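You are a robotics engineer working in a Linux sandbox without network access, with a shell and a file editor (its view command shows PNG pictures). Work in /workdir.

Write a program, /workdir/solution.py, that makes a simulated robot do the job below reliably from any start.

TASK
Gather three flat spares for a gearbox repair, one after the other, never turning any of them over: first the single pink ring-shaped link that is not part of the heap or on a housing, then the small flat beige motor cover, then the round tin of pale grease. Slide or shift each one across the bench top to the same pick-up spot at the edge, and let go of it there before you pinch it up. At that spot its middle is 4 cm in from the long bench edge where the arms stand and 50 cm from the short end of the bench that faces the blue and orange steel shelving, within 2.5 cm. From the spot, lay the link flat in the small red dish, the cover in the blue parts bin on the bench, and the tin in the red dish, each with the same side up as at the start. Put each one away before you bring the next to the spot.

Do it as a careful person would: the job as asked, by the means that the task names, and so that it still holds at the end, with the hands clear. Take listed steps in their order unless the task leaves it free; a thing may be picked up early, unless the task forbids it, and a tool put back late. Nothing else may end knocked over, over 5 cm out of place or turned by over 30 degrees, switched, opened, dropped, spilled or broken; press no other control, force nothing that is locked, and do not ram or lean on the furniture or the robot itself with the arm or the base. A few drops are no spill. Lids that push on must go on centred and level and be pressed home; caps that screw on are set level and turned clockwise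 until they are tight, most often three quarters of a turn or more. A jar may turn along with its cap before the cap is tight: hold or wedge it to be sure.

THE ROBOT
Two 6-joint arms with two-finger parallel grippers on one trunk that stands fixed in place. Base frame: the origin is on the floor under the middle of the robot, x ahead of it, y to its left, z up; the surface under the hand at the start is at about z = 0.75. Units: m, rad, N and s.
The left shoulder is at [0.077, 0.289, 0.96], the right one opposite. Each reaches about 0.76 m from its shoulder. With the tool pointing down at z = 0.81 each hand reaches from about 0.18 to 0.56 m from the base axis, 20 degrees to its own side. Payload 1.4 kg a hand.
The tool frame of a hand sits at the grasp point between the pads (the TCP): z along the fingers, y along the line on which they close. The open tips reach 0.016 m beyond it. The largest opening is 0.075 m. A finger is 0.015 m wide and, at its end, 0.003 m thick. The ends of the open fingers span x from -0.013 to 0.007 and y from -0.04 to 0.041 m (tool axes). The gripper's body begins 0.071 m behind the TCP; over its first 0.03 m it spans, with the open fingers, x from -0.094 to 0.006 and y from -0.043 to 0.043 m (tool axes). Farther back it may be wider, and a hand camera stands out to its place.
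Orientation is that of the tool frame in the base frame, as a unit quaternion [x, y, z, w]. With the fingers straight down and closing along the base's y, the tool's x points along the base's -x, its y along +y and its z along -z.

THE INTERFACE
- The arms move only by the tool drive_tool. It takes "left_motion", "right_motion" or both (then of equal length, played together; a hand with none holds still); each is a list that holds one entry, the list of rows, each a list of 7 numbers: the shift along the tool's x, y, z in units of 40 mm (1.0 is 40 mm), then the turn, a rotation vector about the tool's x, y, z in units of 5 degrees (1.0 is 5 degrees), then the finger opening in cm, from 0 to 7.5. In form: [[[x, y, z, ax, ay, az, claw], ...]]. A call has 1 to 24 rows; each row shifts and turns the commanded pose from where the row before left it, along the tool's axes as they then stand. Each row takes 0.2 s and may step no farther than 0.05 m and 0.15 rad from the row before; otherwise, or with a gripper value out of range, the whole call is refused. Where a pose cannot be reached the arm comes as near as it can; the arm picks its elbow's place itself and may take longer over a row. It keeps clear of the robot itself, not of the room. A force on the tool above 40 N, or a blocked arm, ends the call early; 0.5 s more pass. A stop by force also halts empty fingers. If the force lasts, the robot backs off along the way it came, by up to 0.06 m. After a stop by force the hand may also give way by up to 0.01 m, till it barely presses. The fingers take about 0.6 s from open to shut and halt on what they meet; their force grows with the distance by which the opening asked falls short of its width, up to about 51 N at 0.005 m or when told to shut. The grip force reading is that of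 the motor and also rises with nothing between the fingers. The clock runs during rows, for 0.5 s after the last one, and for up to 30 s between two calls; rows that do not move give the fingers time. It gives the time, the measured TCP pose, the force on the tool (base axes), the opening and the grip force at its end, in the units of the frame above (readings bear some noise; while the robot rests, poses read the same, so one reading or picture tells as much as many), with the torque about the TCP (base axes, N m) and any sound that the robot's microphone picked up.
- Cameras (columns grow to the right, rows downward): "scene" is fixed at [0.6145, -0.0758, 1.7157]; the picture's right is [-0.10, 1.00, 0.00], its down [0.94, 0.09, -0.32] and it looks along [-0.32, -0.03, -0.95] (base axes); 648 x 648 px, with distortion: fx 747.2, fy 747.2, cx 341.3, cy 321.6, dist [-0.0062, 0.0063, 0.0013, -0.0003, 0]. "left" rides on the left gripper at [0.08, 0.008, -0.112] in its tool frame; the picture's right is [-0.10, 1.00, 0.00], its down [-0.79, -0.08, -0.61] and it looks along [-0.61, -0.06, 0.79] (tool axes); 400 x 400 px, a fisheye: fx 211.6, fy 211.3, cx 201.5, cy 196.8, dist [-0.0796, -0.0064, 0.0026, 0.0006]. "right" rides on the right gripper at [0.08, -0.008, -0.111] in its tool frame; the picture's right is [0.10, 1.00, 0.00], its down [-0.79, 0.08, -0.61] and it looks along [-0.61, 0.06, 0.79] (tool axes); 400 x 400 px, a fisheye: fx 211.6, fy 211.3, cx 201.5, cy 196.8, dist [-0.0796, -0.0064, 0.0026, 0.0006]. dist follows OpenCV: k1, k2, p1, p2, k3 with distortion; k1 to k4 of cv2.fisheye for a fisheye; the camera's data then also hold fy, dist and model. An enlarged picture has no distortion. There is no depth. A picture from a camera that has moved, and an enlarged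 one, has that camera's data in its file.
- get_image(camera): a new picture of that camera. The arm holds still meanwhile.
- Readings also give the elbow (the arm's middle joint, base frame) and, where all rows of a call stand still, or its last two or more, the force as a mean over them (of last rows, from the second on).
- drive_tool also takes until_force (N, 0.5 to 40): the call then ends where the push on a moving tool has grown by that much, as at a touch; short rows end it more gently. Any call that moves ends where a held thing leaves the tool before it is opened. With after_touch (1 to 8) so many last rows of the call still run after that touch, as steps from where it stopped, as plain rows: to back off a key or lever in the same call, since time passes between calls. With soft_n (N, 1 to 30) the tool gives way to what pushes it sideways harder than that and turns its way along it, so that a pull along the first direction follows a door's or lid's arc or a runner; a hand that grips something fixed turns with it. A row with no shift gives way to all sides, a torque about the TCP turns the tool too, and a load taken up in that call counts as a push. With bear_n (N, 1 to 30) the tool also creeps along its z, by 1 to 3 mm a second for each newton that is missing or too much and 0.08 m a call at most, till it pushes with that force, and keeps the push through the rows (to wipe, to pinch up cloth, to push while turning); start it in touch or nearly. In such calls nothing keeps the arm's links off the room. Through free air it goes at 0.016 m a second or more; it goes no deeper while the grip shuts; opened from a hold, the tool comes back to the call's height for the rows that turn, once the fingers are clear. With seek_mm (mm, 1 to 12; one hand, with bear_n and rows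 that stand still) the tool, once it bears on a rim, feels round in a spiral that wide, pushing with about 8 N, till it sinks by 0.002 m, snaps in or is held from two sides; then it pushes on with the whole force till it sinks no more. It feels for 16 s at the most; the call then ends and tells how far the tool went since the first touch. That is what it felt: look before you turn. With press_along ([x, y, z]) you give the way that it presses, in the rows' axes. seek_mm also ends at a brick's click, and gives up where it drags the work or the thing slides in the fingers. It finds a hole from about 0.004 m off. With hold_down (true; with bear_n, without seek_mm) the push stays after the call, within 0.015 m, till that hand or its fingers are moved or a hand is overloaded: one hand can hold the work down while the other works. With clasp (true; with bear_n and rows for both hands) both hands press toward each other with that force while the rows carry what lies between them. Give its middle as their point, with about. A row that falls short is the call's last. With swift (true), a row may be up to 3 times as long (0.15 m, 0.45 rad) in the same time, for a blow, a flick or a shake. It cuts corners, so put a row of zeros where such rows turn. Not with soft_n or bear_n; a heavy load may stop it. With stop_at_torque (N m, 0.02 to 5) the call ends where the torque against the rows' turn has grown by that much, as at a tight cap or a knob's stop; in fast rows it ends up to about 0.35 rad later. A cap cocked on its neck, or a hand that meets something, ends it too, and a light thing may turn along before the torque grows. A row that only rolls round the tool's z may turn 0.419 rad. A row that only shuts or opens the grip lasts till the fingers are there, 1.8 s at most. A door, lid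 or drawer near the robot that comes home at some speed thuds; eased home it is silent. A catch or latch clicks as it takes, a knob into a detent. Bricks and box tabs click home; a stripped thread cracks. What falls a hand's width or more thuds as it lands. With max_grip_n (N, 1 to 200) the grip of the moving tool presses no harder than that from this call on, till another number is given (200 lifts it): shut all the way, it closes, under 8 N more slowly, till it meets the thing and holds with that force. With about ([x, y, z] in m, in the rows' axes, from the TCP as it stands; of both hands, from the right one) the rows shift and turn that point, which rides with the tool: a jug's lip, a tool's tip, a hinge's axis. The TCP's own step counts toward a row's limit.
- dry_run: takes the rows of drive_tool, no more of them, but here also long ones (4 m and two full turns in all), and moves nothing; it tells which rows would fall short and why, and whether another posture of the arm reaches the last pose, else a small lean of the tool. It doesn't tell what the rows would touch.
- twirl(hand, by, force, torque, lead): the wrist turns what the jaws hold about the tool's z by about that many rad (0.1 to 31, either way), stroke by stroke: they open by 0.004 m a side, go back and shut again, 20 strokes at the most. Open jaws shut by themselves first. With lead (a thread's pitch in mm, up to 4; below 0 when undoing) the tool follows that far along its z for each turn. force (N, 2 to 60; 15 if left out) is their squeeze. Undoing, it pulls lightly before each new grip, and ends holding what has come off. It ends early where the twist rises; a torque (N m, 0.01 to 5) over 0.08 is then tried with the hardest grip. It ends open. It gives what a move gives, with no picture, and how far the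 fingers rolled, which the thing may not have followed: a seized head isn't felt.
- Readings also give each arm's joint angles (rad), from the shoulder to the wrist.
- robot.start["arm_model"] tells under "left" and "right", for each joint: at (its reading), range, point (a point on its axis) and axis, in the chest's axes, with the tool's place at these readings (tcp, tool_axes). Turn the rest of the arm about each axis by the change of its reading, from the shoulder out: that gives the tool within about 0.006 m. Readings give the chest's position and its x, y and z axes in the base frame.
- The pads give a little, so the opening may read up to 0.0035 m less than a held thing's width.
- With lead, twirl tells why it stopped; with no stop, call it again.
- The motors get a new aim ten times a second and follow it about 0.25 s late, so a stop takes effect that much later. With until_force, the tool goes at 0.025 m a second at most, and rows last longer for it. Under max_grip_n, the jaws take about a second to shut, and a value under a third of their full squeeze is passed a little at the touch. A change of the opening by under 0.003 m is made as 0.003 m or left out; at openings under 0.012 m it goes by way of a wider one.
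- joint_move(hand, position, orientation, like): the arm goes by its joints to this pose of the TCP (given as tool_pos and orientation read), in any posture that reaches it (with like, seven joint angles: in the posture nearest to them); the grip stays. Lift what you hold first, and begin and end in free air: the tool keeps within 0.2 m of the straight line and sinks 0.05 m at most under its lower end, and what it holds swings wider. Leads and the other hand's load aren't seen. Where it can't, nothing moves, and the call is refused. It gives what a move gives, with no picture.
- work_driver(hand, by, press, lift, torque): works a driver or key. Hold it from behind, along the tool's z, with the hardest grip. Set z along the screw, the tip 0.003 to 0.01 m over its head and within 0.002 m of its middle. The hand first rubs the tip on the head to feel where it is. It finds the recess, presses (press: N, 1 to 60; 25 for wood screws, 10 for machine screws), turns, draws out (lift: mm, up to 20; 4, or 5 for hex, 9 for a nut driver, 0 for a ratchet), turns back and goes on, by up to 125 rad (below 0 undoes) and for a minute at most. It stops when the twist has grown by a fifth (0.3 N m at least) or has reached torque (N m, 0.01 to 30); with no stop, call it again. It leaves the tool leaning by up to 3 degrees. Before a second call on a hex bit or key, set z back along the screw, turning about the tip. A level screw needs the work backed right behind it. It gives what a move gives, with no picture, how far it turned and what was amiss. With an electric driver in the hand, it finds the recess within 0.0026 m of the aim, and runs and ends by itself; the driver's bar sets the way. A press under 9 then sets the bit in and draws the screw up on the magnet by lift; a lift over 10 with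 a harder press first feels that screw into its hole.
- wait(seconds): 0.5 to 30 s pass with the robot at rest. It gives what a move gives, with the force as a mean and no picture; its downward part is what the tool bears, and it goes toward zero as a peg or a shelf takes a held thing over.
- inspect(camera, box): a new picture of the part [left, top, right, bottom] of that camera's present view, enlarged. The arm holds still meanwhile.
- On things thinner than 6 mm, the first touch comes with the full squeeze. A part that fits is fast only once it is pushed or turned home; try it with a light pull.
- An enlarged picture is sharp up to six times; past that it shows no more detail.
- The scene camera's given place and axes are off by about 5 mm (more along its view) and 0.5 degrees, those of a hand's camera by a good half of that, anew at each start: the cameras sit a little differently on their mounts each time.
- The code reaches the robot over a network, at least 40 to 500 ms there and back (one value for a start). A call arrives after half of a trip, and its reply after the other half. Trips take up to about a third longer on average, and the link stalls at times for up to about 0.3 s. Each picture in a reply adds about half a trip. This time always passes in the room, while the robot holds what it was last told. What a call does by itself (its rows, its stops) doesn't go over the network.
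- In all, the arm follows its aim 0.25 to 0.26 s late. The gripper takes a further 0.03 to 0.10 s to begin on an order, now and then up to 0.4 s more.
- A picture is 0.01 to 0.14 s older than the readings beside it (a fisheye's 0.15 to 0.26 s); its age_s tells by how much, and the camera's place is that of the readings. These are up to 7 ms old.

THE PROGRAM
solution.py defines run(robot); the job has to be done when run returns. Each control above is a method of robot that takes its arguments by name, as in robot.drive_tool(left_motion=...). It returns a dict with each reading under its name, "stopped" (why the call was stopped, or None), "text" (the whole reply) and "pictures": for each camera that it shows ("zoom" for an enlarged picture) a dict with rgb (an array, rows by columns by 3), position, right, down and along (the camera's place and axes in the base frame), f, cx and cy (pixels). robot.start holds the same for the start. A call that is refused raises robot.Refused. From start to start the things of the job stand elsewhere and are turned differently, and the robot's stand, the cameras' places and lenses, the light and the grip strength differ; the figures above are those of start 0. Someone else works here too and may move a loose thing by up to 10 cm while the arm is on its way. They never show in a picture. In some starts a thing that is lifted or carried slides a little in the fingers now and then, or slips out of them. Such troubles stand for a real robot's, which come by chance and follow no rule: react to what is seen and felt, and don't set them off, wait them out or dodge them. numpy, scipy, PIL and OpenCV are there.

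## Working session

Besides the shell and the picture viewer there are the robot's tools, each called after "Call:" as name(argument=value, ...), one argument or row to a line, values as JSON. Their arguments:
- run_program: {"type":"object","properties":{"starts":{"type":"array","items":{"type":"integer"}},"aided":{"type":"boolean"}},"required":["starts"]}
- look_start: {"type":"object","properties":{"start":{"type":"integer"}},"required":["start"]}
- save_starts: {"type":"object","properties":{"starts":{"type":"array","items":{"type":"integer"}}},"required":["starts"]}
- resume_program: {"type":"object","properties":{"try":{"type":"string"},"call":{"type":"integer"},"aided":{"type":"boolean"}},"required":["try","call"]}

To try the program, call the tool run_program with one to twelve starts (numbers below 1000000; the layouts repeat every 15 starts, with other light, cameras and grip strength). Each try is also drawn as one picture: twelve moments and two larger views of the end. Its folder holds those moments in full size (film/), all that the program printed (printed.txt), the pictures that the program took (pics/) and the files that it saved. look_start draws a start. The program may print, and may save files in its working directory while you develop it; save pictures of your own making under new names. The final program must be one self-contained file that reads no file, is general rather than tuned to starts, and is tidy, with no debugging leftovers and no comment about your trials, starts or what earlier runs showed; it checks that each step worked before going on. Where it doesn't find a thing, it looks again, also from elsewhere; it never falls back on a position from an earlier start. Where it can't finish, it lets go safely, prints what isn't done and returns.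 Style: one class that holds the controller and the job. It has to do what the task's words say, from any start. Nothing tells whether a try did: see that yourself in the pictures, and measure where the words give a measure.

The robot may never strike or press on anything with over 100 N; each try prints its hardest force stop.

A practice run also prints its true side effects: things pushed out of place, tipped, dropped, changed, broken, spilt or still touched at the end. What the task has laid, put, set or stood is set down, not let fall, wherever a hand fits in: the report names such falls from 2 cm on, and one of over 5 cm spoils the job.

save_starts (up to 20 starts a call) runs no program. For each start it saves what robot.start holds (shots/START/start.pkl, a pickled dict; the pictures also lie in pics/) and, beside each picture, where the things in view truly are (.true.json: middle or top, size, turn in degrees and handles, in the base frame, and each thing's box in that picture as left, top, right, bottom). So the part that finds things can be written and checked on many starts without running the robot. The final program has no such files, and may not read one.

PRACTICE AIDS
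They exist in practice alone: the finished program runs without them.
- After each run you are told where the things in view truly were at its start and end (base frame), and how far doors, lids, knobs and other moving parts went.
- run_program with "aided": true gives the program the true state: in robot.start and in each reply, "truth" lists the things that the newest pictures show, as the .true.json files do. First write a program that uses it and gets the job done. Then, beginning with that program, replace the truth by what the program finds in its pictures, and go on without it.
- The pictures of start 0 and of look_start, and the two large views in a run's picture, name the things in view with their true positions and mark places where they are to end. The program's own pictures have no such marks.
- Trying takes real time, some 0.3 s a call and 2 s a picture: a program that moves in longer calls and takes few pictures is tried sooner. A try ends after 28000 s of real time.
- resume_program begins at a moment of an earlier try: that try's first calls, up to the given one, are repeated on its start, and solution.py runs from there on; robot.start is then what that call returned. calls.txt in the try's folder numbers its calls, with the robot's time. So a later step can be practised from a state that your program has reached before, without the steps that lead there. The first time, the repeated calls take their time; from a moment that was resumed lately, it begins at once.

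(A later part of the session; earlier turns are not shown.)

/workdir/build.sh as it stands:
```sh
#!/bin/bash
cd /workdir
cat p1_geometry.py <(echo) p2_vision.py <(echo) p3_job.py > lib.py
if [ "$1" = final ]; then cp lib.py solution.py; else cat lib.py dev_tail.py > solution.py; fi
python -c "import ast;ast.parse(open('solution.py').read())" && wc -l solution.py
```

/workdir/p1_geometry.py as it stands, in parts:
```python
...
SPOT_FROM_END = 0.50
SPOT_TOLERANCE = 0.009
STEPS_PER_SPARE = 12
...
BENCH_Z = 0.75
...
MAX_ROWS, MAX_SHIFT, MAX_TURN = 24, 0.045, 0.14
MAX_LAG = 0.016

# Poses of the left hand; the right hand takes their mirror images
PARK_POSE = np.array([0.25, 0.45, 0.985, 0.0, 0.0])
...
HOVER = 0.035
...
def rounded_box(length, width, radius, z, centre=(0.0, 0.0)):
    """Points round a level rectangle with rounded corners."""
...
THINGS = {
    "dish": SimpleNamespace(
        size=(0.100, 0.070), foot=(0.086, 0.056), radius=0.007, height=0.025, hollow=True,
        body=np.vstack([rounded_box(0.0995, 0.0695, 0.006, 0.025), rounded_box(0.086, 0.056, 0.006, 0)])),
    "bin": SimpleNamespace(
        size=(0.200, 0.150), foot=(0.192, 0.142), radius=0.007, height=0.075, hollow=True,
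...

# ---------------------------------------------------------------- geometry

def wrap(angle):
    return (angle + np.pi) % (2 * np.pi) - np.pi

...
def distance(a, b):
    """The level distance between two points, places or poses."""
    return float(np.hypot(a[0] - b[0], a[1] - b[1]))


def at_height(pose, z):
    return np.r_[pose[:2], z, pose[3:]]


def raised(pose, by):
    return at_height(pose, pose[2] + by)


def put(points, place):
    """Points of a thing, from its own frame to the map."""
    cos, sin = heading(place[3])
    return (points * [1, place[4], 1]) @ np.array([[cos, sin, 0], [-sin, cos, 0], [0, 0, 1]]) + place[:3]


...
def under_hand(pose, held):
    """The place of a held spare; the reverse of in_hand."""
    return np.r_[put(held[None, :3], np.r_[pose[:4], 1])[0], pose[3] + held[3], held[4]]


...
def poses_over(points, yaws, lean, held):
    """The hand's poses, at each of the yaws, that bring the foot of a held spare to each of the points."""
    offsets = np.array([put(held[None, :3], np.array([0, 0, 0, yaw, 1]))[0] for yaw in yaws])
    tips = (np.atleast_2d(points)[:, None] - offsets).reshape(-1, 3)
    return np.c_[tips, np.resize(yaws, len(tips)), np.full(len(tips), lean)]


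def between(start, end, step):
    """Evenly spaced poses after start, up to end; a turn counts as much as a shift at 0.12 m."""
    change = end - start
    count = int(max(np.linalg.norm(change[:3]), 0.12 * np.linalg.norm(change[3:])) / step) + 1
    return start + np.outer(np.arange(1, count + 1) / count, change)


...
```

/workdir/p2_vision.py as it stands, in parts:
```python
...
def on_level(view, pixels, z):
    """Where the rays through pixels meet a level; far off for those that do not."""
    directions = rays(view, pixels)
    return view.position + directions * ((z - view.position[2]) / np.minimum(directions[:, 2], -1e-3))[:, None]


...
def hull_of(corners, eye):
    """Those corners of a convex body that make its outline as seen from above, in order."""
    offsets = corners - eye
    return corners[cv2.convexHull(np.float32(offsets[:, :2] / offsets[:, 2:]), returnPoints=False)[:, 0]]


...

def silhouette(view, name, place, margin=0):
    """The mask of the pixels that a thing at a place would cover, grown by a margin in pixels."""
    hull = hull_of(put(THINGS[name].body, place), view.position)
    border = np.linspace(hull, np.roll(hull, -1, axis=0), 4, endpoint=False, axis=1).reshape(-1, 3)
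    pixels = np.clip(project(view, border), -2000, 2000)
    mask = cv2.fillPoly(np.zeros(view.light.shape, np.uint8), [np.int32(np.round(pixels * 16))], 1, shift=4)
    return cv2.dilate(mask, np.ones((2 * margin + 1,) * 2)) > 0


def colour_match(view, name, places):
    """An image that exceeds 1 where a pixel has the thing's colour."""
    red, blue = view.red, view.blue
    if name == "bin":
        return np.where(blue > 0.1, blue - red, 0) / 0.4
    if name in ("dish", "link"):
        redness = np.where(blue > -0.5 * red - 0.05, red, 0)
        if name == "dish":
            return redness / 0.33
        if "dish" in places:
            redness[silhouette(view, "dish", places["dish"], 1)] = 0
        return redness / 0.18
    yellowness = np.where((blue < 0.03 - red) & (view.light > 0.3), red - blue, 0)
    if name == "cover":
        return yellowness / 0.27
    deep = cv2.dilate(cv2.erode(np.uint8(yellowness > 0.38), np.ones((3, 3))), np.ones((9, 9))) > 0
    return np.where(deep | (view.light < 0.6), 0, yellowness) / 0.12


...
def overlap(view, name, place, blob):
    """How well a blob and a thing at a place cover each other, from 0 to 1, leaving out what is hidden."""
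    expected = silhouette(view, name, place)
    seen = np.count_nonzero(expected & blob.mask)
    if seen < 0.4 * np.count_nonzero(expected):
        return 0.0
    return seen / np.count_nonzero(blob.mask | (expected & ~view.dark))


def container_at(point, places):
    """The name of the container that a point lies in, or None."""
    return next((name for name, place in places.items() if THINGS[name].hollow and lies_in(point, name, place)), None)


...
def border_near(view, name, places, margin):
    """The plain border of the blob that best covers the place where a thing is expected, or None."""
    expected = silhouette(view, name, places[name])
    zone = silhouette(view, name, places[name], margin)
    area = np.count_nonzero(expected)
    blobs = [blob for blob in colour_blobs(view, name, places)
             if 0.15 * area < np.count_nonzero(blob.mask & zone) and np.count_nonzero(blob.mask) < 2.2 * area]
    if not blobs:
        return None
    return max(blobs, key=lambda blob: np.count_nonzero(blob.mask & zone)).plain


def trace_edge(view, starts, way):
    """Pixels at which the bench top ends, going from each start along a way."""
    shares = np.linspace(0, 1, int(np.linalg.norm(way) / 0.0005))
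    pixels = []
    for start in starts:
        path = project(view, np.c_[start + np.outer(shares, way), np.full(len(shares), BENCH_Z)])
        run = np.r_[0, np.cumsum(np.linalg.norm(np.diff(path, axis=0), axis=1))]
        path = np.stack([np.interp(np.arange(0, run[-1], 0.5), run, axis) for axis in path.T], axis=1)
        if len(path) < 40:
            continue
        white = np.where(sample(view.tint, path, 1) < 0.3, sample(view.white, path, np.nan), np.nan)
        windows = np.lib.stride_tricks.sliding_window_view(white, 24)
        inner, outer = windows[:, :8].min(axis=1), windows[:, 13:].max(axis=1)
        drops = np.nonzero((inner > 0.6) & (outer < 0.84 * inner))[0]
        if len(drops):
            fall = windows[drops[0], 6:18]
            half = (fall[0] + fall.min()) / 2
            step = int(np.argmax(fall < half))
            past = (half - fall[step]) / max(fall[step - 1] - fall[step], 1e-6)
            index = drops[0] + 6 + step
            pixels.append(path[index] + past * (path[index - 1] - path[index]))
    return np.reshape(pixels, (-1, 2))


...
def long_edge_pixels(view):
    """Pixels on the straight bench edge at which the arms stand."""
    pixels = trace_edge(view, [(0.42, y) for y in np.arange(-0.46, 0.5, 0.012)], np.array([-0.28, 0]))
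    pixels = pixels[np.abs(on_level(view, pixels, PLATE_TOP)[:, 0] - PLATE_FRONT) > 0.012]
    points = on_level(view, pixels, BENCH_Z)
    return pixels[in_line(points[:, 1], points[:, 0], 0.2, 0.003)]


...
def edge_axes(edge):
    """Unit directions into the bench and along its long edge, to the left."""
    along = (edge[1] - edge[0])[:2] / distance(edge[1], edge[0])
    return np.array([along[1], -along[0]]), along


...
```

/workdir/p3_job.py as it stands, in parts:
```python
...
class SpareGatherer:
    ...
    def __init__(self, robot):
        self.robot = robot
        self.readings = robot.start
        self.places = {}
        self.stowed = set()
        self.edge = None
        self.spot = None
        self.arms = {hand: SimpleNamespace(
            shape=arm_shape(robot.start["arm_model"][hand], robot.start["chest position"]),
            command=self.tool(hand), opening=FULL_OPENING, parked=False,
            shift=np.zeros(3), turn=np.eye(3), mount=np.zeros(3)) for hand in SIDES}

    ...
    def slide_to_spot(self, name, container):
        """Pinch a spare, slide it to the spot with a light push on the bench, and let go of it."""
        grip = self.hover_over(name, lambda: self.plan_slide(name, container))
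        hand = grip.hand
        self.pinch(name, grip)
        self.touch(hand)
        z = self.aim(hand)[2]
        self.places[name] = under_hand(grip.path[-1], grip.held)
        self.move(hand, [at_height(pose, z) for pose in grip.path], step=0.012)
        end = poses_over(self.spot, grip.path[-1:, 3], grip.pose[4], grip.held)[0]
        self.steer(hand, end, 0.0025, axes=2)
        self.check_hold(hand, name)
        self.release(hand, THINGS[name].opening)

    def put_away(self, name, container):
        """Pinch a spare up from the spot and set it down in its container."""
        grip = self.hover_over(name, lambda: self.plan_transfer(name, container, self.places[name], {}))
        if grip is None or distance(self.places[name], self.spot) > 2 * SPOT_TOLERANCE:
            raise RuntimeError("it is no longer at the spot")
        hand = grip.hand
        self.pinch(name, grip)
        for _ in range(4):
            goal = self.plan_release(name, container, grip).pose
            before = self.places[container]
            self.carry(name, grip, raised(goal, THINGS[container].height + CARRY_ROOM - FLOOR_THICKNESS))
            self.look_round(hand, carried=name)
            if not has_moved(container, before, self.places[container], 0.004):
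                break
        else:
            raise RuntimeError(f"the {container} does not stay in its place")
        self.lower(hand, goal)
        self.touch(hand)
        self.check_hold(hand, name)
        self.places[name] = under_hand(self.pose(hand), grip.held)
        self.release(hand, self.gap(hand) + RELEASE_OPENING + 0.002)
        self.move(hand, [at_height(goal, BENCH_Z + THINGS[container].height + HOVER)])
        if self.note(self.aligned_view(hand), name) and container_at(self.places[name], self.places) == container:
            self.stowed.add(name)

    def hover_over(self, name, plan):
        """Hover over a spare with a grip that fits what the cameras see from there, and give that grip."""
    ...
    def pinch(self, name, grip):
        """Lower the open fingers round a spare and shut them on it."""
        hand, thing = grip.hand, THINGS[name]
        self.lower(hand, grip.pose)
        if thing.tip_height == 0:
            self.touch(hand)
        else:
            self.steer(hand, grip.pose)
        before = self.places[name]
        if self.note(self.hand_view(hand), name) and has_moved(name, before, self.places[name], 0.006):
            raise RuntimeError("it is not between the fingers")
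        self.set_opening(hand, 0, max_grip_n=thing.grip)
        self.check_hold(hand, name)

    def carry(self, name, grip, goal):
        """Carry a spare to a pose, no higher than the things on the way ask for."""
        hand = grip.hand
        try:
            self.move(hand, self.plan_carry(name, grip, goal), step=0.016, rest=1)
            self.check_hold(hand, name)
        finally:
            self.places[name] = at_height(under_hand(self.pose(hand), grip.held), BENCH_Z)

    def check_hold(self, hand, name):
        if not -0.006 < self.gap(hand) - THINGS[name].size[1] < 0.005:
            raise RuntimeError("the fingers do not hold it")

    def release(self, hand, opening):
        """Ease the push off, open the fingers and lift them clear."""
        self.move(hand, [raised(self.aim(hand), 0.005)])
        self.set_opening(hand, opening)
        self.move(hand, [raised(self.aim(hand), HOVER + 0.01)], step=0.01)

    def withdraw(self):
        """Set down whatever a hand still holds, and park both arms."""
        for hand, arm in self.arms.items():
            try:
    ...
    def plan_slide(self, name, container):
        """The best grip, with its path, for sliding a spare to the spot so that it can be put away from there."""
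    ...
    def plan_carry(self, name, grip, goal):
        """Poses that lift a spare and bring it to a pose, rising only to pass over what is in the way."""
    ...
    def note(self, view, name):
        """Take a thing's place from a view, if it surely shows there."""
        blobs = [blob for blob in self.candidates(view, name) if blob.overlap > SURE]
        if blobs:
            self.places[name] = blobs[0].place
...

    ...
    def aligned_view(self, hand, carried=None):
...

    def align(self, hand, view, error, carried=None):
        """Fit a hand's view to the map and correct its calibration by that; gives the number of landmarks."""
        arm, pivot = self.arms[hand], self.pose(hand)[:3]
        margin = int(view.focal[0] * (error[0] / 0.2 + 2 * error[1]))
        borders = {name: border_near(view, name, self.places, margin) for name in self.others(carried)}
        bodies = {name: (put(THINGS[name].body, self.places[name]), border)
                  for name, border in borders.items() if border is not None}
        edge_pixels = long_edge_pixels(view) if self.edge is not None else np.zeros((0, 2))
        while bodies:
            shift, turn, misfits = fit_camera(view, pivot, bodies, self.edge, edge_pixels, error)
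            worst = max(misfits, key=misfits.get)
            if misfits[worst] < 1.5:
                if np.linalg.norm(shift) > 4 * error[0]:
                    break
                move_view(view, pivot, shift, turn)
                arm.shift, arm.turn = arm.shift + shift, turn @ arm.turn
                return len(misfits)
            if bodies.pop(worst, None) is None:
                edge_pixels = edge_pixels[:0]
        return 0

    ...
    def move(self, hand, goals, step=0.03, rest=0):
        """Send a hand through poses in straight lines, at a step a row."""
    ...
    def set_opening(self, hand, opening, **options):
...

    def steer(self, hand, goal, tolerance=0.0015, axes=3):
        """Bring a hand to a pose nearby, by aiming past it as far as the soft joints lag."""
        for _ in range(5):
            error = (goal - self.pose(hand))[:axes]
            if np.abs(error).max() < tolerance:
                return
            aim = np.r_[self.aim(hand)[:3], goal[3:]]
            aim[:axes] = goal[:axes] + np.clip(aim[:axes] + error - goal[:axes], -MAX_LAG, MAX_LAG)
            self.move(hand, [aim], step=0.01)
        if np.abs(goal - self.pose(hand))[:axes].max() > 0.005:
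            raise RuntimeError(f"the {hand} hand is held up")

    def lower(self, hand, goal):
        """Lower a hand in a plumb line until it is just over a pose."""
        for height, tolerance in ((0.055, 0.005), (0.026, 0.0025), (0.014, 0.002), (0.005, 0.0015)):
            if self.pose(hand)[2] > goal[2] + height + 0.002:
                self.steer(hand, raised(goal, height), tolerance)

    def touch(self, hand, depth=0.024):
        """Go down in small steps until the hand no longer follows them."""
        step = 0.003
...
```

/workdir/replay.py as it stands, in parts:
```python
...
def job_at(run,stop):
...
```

```bash
cd /workdir; ls runs
```

```text
002_start1
003_start0
004_start0
004_start2
004_start4
005_start2
006_start4
009_start0
010_start0
```

```bash
cd /workdir && cut -c1-200 runs/010_start0/dev.txt | sed -n 191,250p; cat > t_ch.py <<'EOF'
import sys, numpy as np, cv2
from replay import *
j,V,S=job_at('runs/010_start0',132)
for k in (127,130,131):
    if k not in V: continue
    v=V[k]; m=S.silhouette(v,'dish',j.places['dish'])
    link=S.silhouette(v,'link',j.places['link'])
    er=cv2.erode(np.uint8(m),np.ones((5,5)))>0
    print(k,v.red.shape,m.sum(),'dish red',np.percentile(v.red[er],[5,25,50,75,95]).round(2),'blue',np.percentile(v.blue[er],[5,25,50,75,95,98]).round(2),'light',np.percentile(v.light[er],[5,25,50,75,95]).round(2))
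    print('  link red',np.percentile(v.red[link],[5,25,50,75,95]).round(2),'blue',np.percentile(v.blue[link],[5,25,50,75,95]).round(2),'light',np.percentile(v.light[link],[5,25,50,75,95]).round(2))
EOF
python t_ch.py
```

```text
   hover_over left [302.1 -92.1 751.6 -125 17] cost 4.0 (1.7s)
== pinch link
    105 t137 l n2 [300.8 -92.2 776.6 -125 17] lag [1.5 -2.0 6.3] g27.8/0 F [ 2 -4  0]  
    106 t138 l n2 [301.0 -92.6 766.8 -125 17] lag [0.4 -2.4 7.5] g27.8/0 F [0 0 3]  
    107 t139 l n2 [301.6 -92.4 756.3 -125 17] lag [-0.1 -2.7 7.3] g27.8/0 F [-1  1  1]  
    108 t140 l n1 [301.8 -93.2 753.4 -125 17] lag [0.2 -3.6 7.4] g27.8/0 F [0 0 2]  
    109 t141 l n1 [301.8 -93.5 753.1 -125 17] lag [0.2 -3.9 10.1] g27.8/1 F [0 1 4]  
    110 t142 l n1 [301.9 -93.4 752.9 -125 17] lag [0.3 -3.8 12.9] g28.1/0 F [-1  2  5]  
    111 get_image left 
   note link False  cands 0.71/0.71 (0.1s)
    112 t144 l n2 [302.1 -95.0 752.9 -124 17] lag [0.5 -5.4 12.9] g14.0/13 F [-1  2  5]   |link [298.0 -102.0 752.0] y28 t1
== carry link
    113 t150 l n24 [481.5 36.1 797.3 -2 17] lag [-1.2 -3.1 2.7] g14.0/14 F [-6  5  0]   |link [489.0 27.0 798.0] y150 t2
    114 t151 l n2 [481.6 36.2 797.4 -2 17] lag [-1.1 -3.0 2.8] g14.0/14 F [-6  3 -1]   |link [489.0 28.0 798.0] y150 t2
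    115 get_image scene 
   survey dish?[484.8 17.3 750.0 -107 1] d[0.8 4.3] bin[553.6 -249.0 750.0 2 1] d[-1.4 3.0] link?[485.6 36.1 750.0 178 1] d[-3.4 8.1] cover[290.5 -6.9 750.0 27 1] d[-0.5 6.1] tin?[350.5 71.0 750.0 40 
    116 get_image left 
     fit [1.6 -1.0 2.9] [-0.5  0.2 -0.1] {'dish': (75, 0.3), 'bin': (71, 0.2), 'tin': (71, 0.1), 'edge': (11, 81.1)}
     fit [1.6 -1.0 2.9] [-0.5  0.1 -0.1] {'dish': (75, 0.3), 'bin': (71, 0.3), 'tin': (71, 0.1)}
   align left n=3 shift [-2.1 2.2 3.5] turn [-0.4 -1.3 -0.5] (0.2s)
    117 t152 l n2 [484.4 37.3 786.9 -2 18] lag [0.5 -5.0 8.0] g14.0/13 F [0 0 2]   |link [490.0 30.0 784.0] y150 t1
    118 t153 l n1 [482.6 39.3 780.1 -2 17] lag [0.4 -4.8 6.6] g14.0/13 F [ 2 -1  1]   |link [488.0 32.0 777.0] y150 t1
    119 t154 l n2 [483.1 39.9 770.3 -2 18] lag [0.7 -4.2 7.2] g14.0/13 F [-1  0  2]   |link [488.0 32.0 768.0] y150 t1
    120 t155 l n1 [482.3 40.4 760.0 -2 18] lag [0.2 -2.9 6.6] g14.0/13 F [-1  0  2]   |link [488.0 33.0 758.0] y150 t1
    121 t156 l n1 [482.5 39.9 758.7 -2 18] lag [0.4 -3.5 8.3] g14.0/13 F [ 2 -2  1]   |link [488.0 33.0 756.0] y150 t1
    122 t157 l n1 [483.3 39.4 758.3 -2 18] lag [1.2 -4.0 10.9] g14.0/13 F [-4  2  3]   |link [489.0 32.0 756.0] y150 t1
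== release left
    123 t158 l n1 [483.6 39.7 758.7 -2 18] lag [1.5 -3.7 6.3] g14.0/14 F [-2  0  1]  
    124 t159 l n2 [483.6 39.5 758.7 -2 18] lag [1.5 -3.9 6.3] g22.9/0 F [-2  2  2]   |link [489.0 33.0 756.0] y150 t0 |dish [484.0 15.0 762.0] y74 t0
    125 t161 l n5 [476.8 45.3 787.4 -2 16] lag [-5.3 2.0 -10.0] g22.9/0 F [ 4 -4 -3]   |link [486.0 36.0 756.0] y152 t0 |dish [481.0 18.0 762.0] y75 t0
    126 t162 l n1 [478.2 42.6 801.2 -2 16] lag [-4.5 3.4 -8.8] g22.9/0 F [-4  2 -2]  
    127 get_image left 
     fit [0.7 -0.3 4.0] [0.6 0.7 0.1] {'dish': (77, 0.9), 'bin': (74, 0.3), 'tin': (67, 0.2), 'edge': (11, 76.5)}
     fit [0.7 -0.2 4.0] [0.6 0.7 0.1] {'dish': (77, 1.0), 'bin': (74, 0.3), 'tin': (67, 0.2)}
   align left n=3 shift [-1.4 2.0 7.5] turn [ 0.2 -0.6 -0.4] (0.2s)
   note link False  cands  (0.0s)
== withdraw
    128 t163 l n3 [479.1 42.7 845.1 -2 15] lag [-4.3 3.7 -9.9] g22.9/0 F [-6  4 -2]  
    129 t168 l n19 [250.3 447.1 986.8 0 0] lag [0.3 -2.9 1.8] g74.6/0 F [-3 -1 -2]  
== locate link dish
    130 get_image scene 
    131 inspect scene [343, 390, 511, 558] 
   note dish True [481.7 22.5 750.0 -105 1] d[0.7 4.5] cands 0.98/0.98 (0.1s)
   survey dish[481.7 22.5 750.0 -105 1] d[0.7 4.5] bin[553.6 -249.0 750.0 2 1] d[-1.4 3.0] link?[487.3 39.3 756.7 178 1] d[1.3 3.3] cover[290.5 -6.9 750.0 27 1] d[-0.5 6.1] tin[350.5 71.0 750.0 40 1] 
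    132 get_image scene 
   survey dish[481.7 22.5 750.0 -105 1] d[0.7 4.5] bin[553.6 -249.0 750.0 2 1] d[-1.4 3.0] link?[487.3 39.3 756.7 178 1] d[1.3 3.3] cover[290.5 -6.9 750.0 27 1] d[-0.5 6.1] tin[350.5 71.0 750.0 40 1] 
    133 t171 r n7 [293.5 -331.1 933.5 0 1] lag [3.5 -1.1 3.5] g74.6/0 F [1 0 1]  
    134 get_image right 
     fit [1.0 -3.9 1.9] [-1.4 -1.9 -0.1] {'dish': (65, 0.5), 'bin': (75, 0.2), 'cover': (77, 0.2), 'tin': (66, 0.2), 'edge': (47, 0.1)}
   align right n=5 shift [-2.9 7.4 2.4] turn [ 1.  -3.3 -1.8] (0.1s)
   note link False  cands  (0.0s)
    135 t174 r n8 [308.4 -183.4 912.6 18 -0] lag [-1.6 -3.4 2.6] g74.6/0 F [-3 -1 -1]  
    136 get_image right 
     fit [0.6 3.2 -0.2] [0.8 1.3 0. ] {'dish': (73, 0.5), 'bin': (64, 0.2), 'cover': (77, 0.1), 'tin': (64, 0.1), 'edge': (72, 0.2)}
   align right n=5 shift [-2.3 10.6 2.2] turn [ 1.9 -2.  -1.8] (0.1s)
   note link False  cands  (0.0s)
    137 t177 r n8 [380.2 -21.6 912.0 23 12] lag [0.2 -1.6 2.0] g74.6/0 F [-4 -3 -1]  
    138 get_image right 
     fit [-1.8 -0.1 0.6] [0.5 0.5 0.3] {'dish': (78, 0.2), 'bin': (76, 0.2), 'cover': (74, 0.1), 'tin': (74, 0.1), 'edge': (45, 0.2)}
   align right n=5 shift [-4.1 10.5 2.7] turn [ 2.3 -1.5 -1.5] (0.1s)
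Trouble with the link: the right hand is held up.
Trouble with the link: the right hand is held up.
127 (400, 400) 8088 dish red [0.48 0.61 0.76 1.03 1.41] blue [-0.27 -0.13 -0.1  -0.08 -0.01 -0.  ] light [0.31 0.39 0.56 0.78 0.86]
  link red [0.66 0.72 0.77 0.8  0.9 ] blue [-0.11 -0.09 -0.04 -0.    0.03] light [0.59 0.68 0.75 0.79 0.87]
130 (648, 648) 4615 dish red [0.7  0.79 0.86 0.94 1.36] blue [-0.27 -0.13 -0.1  -0.09 -0.05  0.  ] light [0.51 0.66 0.78 0.85 0.91]
  link red [0.74 0.79 0.82 0.88 0.94] blue [-0.12 -0.09 -0.05  0.    0.04] light [0.74 0.8  0.87 0.92 1.02]
131 (648, 648) 67315 dish red [0.72 0.8  0.88 1.13 1.43] blue [-0.29 -0.16 -0.11 -0.09 -0.06  0.03] light [0.53 0.64 0.76 0.84 0.91]
  link red [0.73 0.8  0.83 0.87 1.02] blue [-0.12 -0.1  -0.08  0.03  0.06] light [0.63 0.75 0.85 0.92 1.12]
```

```bash
cd /workdir && python - <<'EOF'
import re
def sub(path, old, new, count=1):
    s=open(path).read()
    assert s.count(old)>=1, (path, old)
    assert count!=1 or s.count(old)==1, (path, old, s.count(old))
    open(path,'w').write(s.replace(old,new))

sub('p1_geometry.py','''MAX_LAG = 0.016
''','''MAX_LAG = 0.016
FREE_LAG = np.array([0.007, 0.007, 0.006, 0.03, 0.03])
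''')
sub('p1_geometry.py','SPOT_TOLERANCE = 0.009','SPOT_TOLERANCE = 0.011')

sub('p2_vision.py','''        drops = np.nonzero((inner > 0.6) & (outer < 0.84 * inner))[0]''',
'''        drops = np.nonzero((inner > 0.6) & (outer < 0.84 * inner) & np.isfinite(windows).all(axis=1))[0]''')
sub('p2_vision.py','''def silhouette(view, name, place, margin=0):
    """The mask of the pixels that a thing at a place would cover, grown by a margin in pixels."""
    hull = hull_of(put(THINGS[name].body, place), view.position)
''','''def silhouette(view, body, place, margin=0):
    """The mask of the pixels that a convex body at a place would cover, grown by a margin in pixels."""
    hull = hull_of(put(body, place), view.position)
''')
sub('p2_vision.py','''    if name in ("dish", "link"):
        redness = np.where(blue > -0.5 * red - 0.05, red, 0)
        if name == "dish":
            return redness / 0.33
        if "dish" in places:
            redness[silhouette(view, "dish", places["dish"], 1)] = 0
        return redness / 0.18
''','''    if name in ("dish", "link"):
        redness = np.where(blue > -0.5 * red - 0.05, red, 0)
        if name == "dish":
            return redness / 0.33
        match = redness / 0.18
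        if "dish" in places:
            match[silhouette(view, THINGS["dish"].body, places["dish"], 1)] = 0
            floor = silhouette(view, DISH_FLOOR, places["dish"]) & silhouette(view, DISH_MOUTH, places["dish"])
            floor &= red > 0.5
            if floor.any():
                match[floor] = (cv2.GaussianBlur(blue, (0, 0), 0.6)[floor] - np.median(blue[floor])) / 0.055
        return match
''')
sub('p2_vision.py','''    expected = silhouette(view, name, place)
''','''    expected = silhouette(view, THINGS[name].body, place)
''')
sub('p2_vision.py','''    expected = silhouette(view, name, places[name])
    zone = silhouette(view, name, places[name], margin)
    area = np.count_nonzero(expected)
''','''    area = np.count_nonzero(silhouette(view, THINGS[name].body, places[name]))
    zone = silhouette(view, THINGS[name].body, places[name], margin)
''')
sub('p1_geometry.py','''

# ---------------------------------------------------------------- geometry
''','''DISH_FLOOR, DISH_MOUTH = rounded_box(0.086, 0.056, 0.006, 0.006), rounded_box(0.092, 0.062, 0.006, 0.025)


# ---------------------------------------------------------------- geometry
''')

sub('p3_job.py','''        """Pinch a spare, slide it to the spot with a light push on the bench, and let go of it."""
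        grip = self.hover_over(name, lambda: self.plan_slide(name, container))
        hand = grip.hand
        self.pinch(name, grip)
        self.touch(hand)
        z = self.aim(hand)[2]
        self.places[name] = under_hand(grip.path[-1], grip.held)
        self.move(hand, [at_height(pose, z) for pose in grip.path], step=0.012)
        end = poses_over(self.spot, grip.path[-1:, 3], grip.pose[4], grip.held)[0]
        self.steer(hand, end, 0.0025, axes=2)
        self.check_hold(hand, name)
        self.release(hand, THINGS[name].opening)
''','''        """Pinch a spare, slide it over the bench to the spot, and let go of it."""
        grip = self.hover_over(name, lambda: self.plan_slide(name, container))
        hand, (bend, end) = grip.hand, grip.path
        self.pinch(name, grip)
        floor = self.pose(hand)[2]
        self.move(hand, [at_height(self.pose(hand), floor - 0.001)])
        for pose in (*between(grip.pose, bend, 0.016), *between(bend, end, 0.016), end, end, end, end):
            if pose is end and distance(self.pose(hand), end) < 0.003:
                break
            self.drag(hand, pose, floor)
            self.places[name] = at_height(under_hand(self.pose(hand), grip.held), BENCH_Z)
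            self.check_hold(hand, name)
        self.touch(hand)
        self.release(hand, THINGS[name].opening)
''')
sub('p3_job.py','''        self.lower(hand, goal)
        self.touch(hand)
        self.check_hold(hand, name)
''','''        self.lower(hand, goal, 0.012)
        self.touch(hand)
        self.check_hold(hand, name)
''')
sub('p3_job.py','''        self.move(hand, [at_height(goal, BENCH_Z + THINGS[container].height + HOVER)])
        if self.note(self.aligned_view(hand), name) and container_at(self.places[name], self.places) == container:
            self.stowed.add(name)
''','''        self.move(hand, [at_height(self.aim(hand), BENCH_Z + THINGS[container].height + HOVER)])
        self.note(self.aligned_view(hand), name)
        if container_at(self.places[name], self.places) == container:
            self.stowed.add(name)
''')
sub('p3_job.py','''        if grip is None or distance(self.places[name], self.spot) > 2 * SPOT_TOLERANCE:''','''        if distance(self.places[name], self.spot) > SPOT_TOLERANCE + 0.004:''')
sub('p3_job.py','''        self.lower(hand, grip.pose)
        if thing.tip_height == 0:''','''        self.lower(hand, grip.pose, 0.005)
        if thing.tip_height == 0:''')
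sub('p3_job.py','''        try:
            self.move(hand, self.plan_carry(name, grip, goal), step=0.016, rest=1)
''','''        try:
            self.ease(hand)
            self.move(hand, self.plan_carry(name, grip, goal), step=0.016, rest=1)
''')
sub('p3_job.py','''        self.move(hand, [raised(self.aim(hand), 0.005)])
        self.set_opening(hand, opening)
        self.move(hand, [raised(self.aim(hand), HOVER + 0.01)], step=0.01)
''','''        self.move(hand, [raised(self.pose(hand), -FREE_LAG[2])])
        self.set_opening(hand, opening)
        self.ease(hand)
        self.move(hand, [raised(self.aim(hand), HOVER)], step=0.01)
''')
sub('p3_job.py','''    def steer(self, hand, goal, tolerance=0.0015, axes=3):
        """Bring a hand to a pose nearby, by aiming past it as far as the soft joints lag."""
        for _ in range(5):
            error = (goal - self.pose(hand))[:axes]
            if np.abs(error).max() < tolerance:
                return
            aim = np.r_[self.aim(hand)[:3], goal[3:]]
            aim[:axes] = goal[:axes] + np.clip(aim[:axes] + error - goal[:axes], -MAX_LAG, MAX_LAG)
            self.move(hand, [aim], step=0.01)
        if np.abs(goal - self.pose(hand))[:axes].max() > 0.005:
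            raise RuntimeError(f"the {hand} hand is held up")

    def lower(self, hand, goal):
        """Lower a hand in a plumb line until it is just over a pose."""
        for height, tolerance in ((0.055, 0.005), (0.026, 0.0025), (0.014, 0.002), (0.005, 0.0015)):
            if self.pose(hand)[2] > goal[2] + height + 0.002:
                self.steer(hand, raised(goal, height), tolerance)

    def touch(self, hand, depth=0.024):
''','''    def lag(self, hand):
        """How far a hand's aim is ahead of it."""
        return self.aim(hand) - self.pose(hand)

    def steer(self, hand, goal, tolerance=0.0015):
        """Bring a hand to a pose nearby, by aiming past it as far as the soft joints lag."""
        for _ in range(5):
            if np.abs(goal - self.pose(hand))[:3].max() < tolerance:
                return
            self.move(hand, [goal + np.r_[np.clip(self.lag(hand)[:3], -MAX_LAG, MAX_LAG), 0, 0]], step=0.01)
        if np.abs(goal - self.pose(hand))[:3].max() > 0.005:
            raise RuntimeError(f"the {hand} hand is held up")

    def drag(self, hand, goal, floor):
        """Go one step over the bench, aiming lower if the hand floats and higher if it rubs too hard."""
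        lag = self.lag(hand)
        rubbing = np.hypot(*lag[:2]) - FREE_LAG[0]
        if rubbing > 0.025:
            raise RuntimeError(f"the {hand} hand is held up")
        floating = max(self.pose(hand)[2] - floor - 0.0005, 0) if rubbing < 0.002 else 0
        z = np.clip(self.aim(hand)[2] + np.clip(0.25 * rubbing, -0.0005, 0.003) - floating, floor - 0.008, floor + 0.008)
        self.move(hand, [np.r_[goal[:2] + np.clip(lag[:2], -FREE_LAG[:2], FREE_LAG[:2]), z, goal[3:]]], step=0.01)

    def ease(self, hand):
        """Get a lowered hand ready to rise: the joints' friction will turn round, so its lag has to as well."""
        self.move(hand, [self.pose(hand) - np.clip(self.descent_lag, -FREE_LAG, FREE_LAG)])

    def lower(self, hand, goal, height):
        """Lower a hand in a plumb line to a height over a pose."""
        for step, tolerance in ((0.05, 0.005), (0.021, 0.0025), (0.009, 0.002), (0, 0.0015)):
            if self.pose(hand)[2] > goal[2] + height + step + 0.002:
                self.steer(hand, raised(goal, height + step), tolerance)
        self.descent_lag = self.lag(hand)

    def touch(self, hand, depth=0.036):
''')
sub('p3_job.py','''        self.spot = None
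''','''        self.spot = None
        self.descent_lag = np.zeros(5)
''')
sub('p3_job.py','''        edge_pixels = long_edge_pixels(view) if self.edge is not None else np.zeros((0, 2))
''','''        edge_pixels = np.zeros((0, 2))
        if self.edge is not None:
            edge_pixels = long_edge_pixels(view)
            inset = (on_level(view, edge_pixels, BENCH_Z) - self.edge[0])[:, :2] @ edge_axes(self.edge)[0]
            edge_pixels = edge_pixels[np.abs(inset) < 0.015]
''')
EOF
./build.sh dev
```

```text
1224 solution.py
```

```bash
cd /workdir && cat > ed.py <<'EOF'
def sub(path, old, new):
    s=open(path).read()
    assert s.count(old)==1, (path, old, s.count(old))
    open(path,'w').write(s.replace(old,new))
EOF
python - <<'EOF'
from ed import sub
sub('p3_job.py','''            self.ease(hand)
            self.move(hand, self.plan_carry''','''            self.move(hand, self.plan_carry''')
sub('p3_job.py','''        """Ease the push off, open the fingers and lift them clear."""
        self.move(hand, [raised(self.pose(hand), -FREE_LAG[2])])
        self.set_opening(hand, opening)
        self.ease(hand)
        self.move(hand, [raised(self.aim(hand), HOVER)], step=0.01)
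''','''        """Ease the push off, open the fingers and lift them clear.

        The joints' friction turns round as the hand rises, so the aim first goes to the hand's other side.
        """
        self.move(hand, [self.pose(hand) - np.clip(self.lag(hand), -FREE_LAG, FREE_LAG) * [1, 1, 0, 1, 1]])
        self.set_opening(hand, opening)
        self.move(hand, [raised(self.aim(hand), HOVER + 0.005)], step=0.01)
''')
sub('p3_job.py','''    def ease(self, hand):
        """Get a lowered hand ready to rise: the joints' friction will turn round, so its lag has to as well."""
        self.move(hand, [self.pose(hand) - np.clip(self.descent_lag, -FREE_LAG, FREE_LAG)])

''','')
sub('p3_job.py','''        self.descent_lag = self.lag(hand)
''','')
sub('p3_job.py','''        self.descent_lag = np.zeros(5)
''','')
sub('p3_job.py','''            self.check_hold(hand, name)
        self.touch(hand)
''','''            self.check_hold(hand, name)
        self.move(hand, [self.pose(hand)])
        self.touch(hand)
''')
EOF
./build.sh dev
```

```text
1220 solution.py
```

Call:
run_program(
  starts=[0],
  aided=true,
)

```text
start 0: the program ran to its end; ended at 280 s after 226 calls; force stops 0; side effects: none; picture: runs/011_start0/film.png
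truly, at the start (base frame, m): crank link middle [0.416, -0.078, 0.752], turned 80.0 degrees; bare bench strip top [0.395, 0.25, 0.75], turned 90.0 degrees; reject dish top [0.484, 0.013, 0.754], turned 74.0 degrees; motor cover middle [0.291, -0.013, 0.756], turned -152.0 degrees; pin bin top [0.555, -0.252, 0.754], turned 93.0 degrees; grease tin middle [0.35, 0.065, 0.76], turned -95.0 degrees; reject dish middle [0.484, 0.013, 0.762], turned 74.0 degrees; pin bin middle [0.555, -0.252, 0.787], turned 93.0 degrees; marker pen middle [0.66, -0.02, 0.759], turned 102.0 degrees
truly, at the end (base frame, m): crank link middle [0.493, 0.028, 0.756], turned 148.0 degrees; bare bench strip top [0.395, 0.25, 0.75], turned 90.0 degrees; reject dish top [0.483, 0.013, 0.754], turned 72.0 degrees; motor cover middle [0.516, -0.255, 0.76], turned -177.0 degrees; pin bin top [0.555, -0.252, 0.754], turned 93.0 degrees; grease tin middle [0.478, 0.001, 0.764], turned -10.0 degrees; pin bin middle [0.555, -0.252, 0.787], turned 93.0 degrees; bare housing middle [0.611, 0.396, 0.761], turned 81.0 degrees
truly, parts that move: count key slides from 0 (shut) to 2 (open) mm: -0 at the start, -0 to -0 on the way, -0 at the end; contact arm turns from -4 (shut) to 100 (open) degrees: 100 at the start, 100 to 100 on the way, 100 at the end
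The link lies in the dish.
The cover lies in the bin.
The tin lies in the dish.
```

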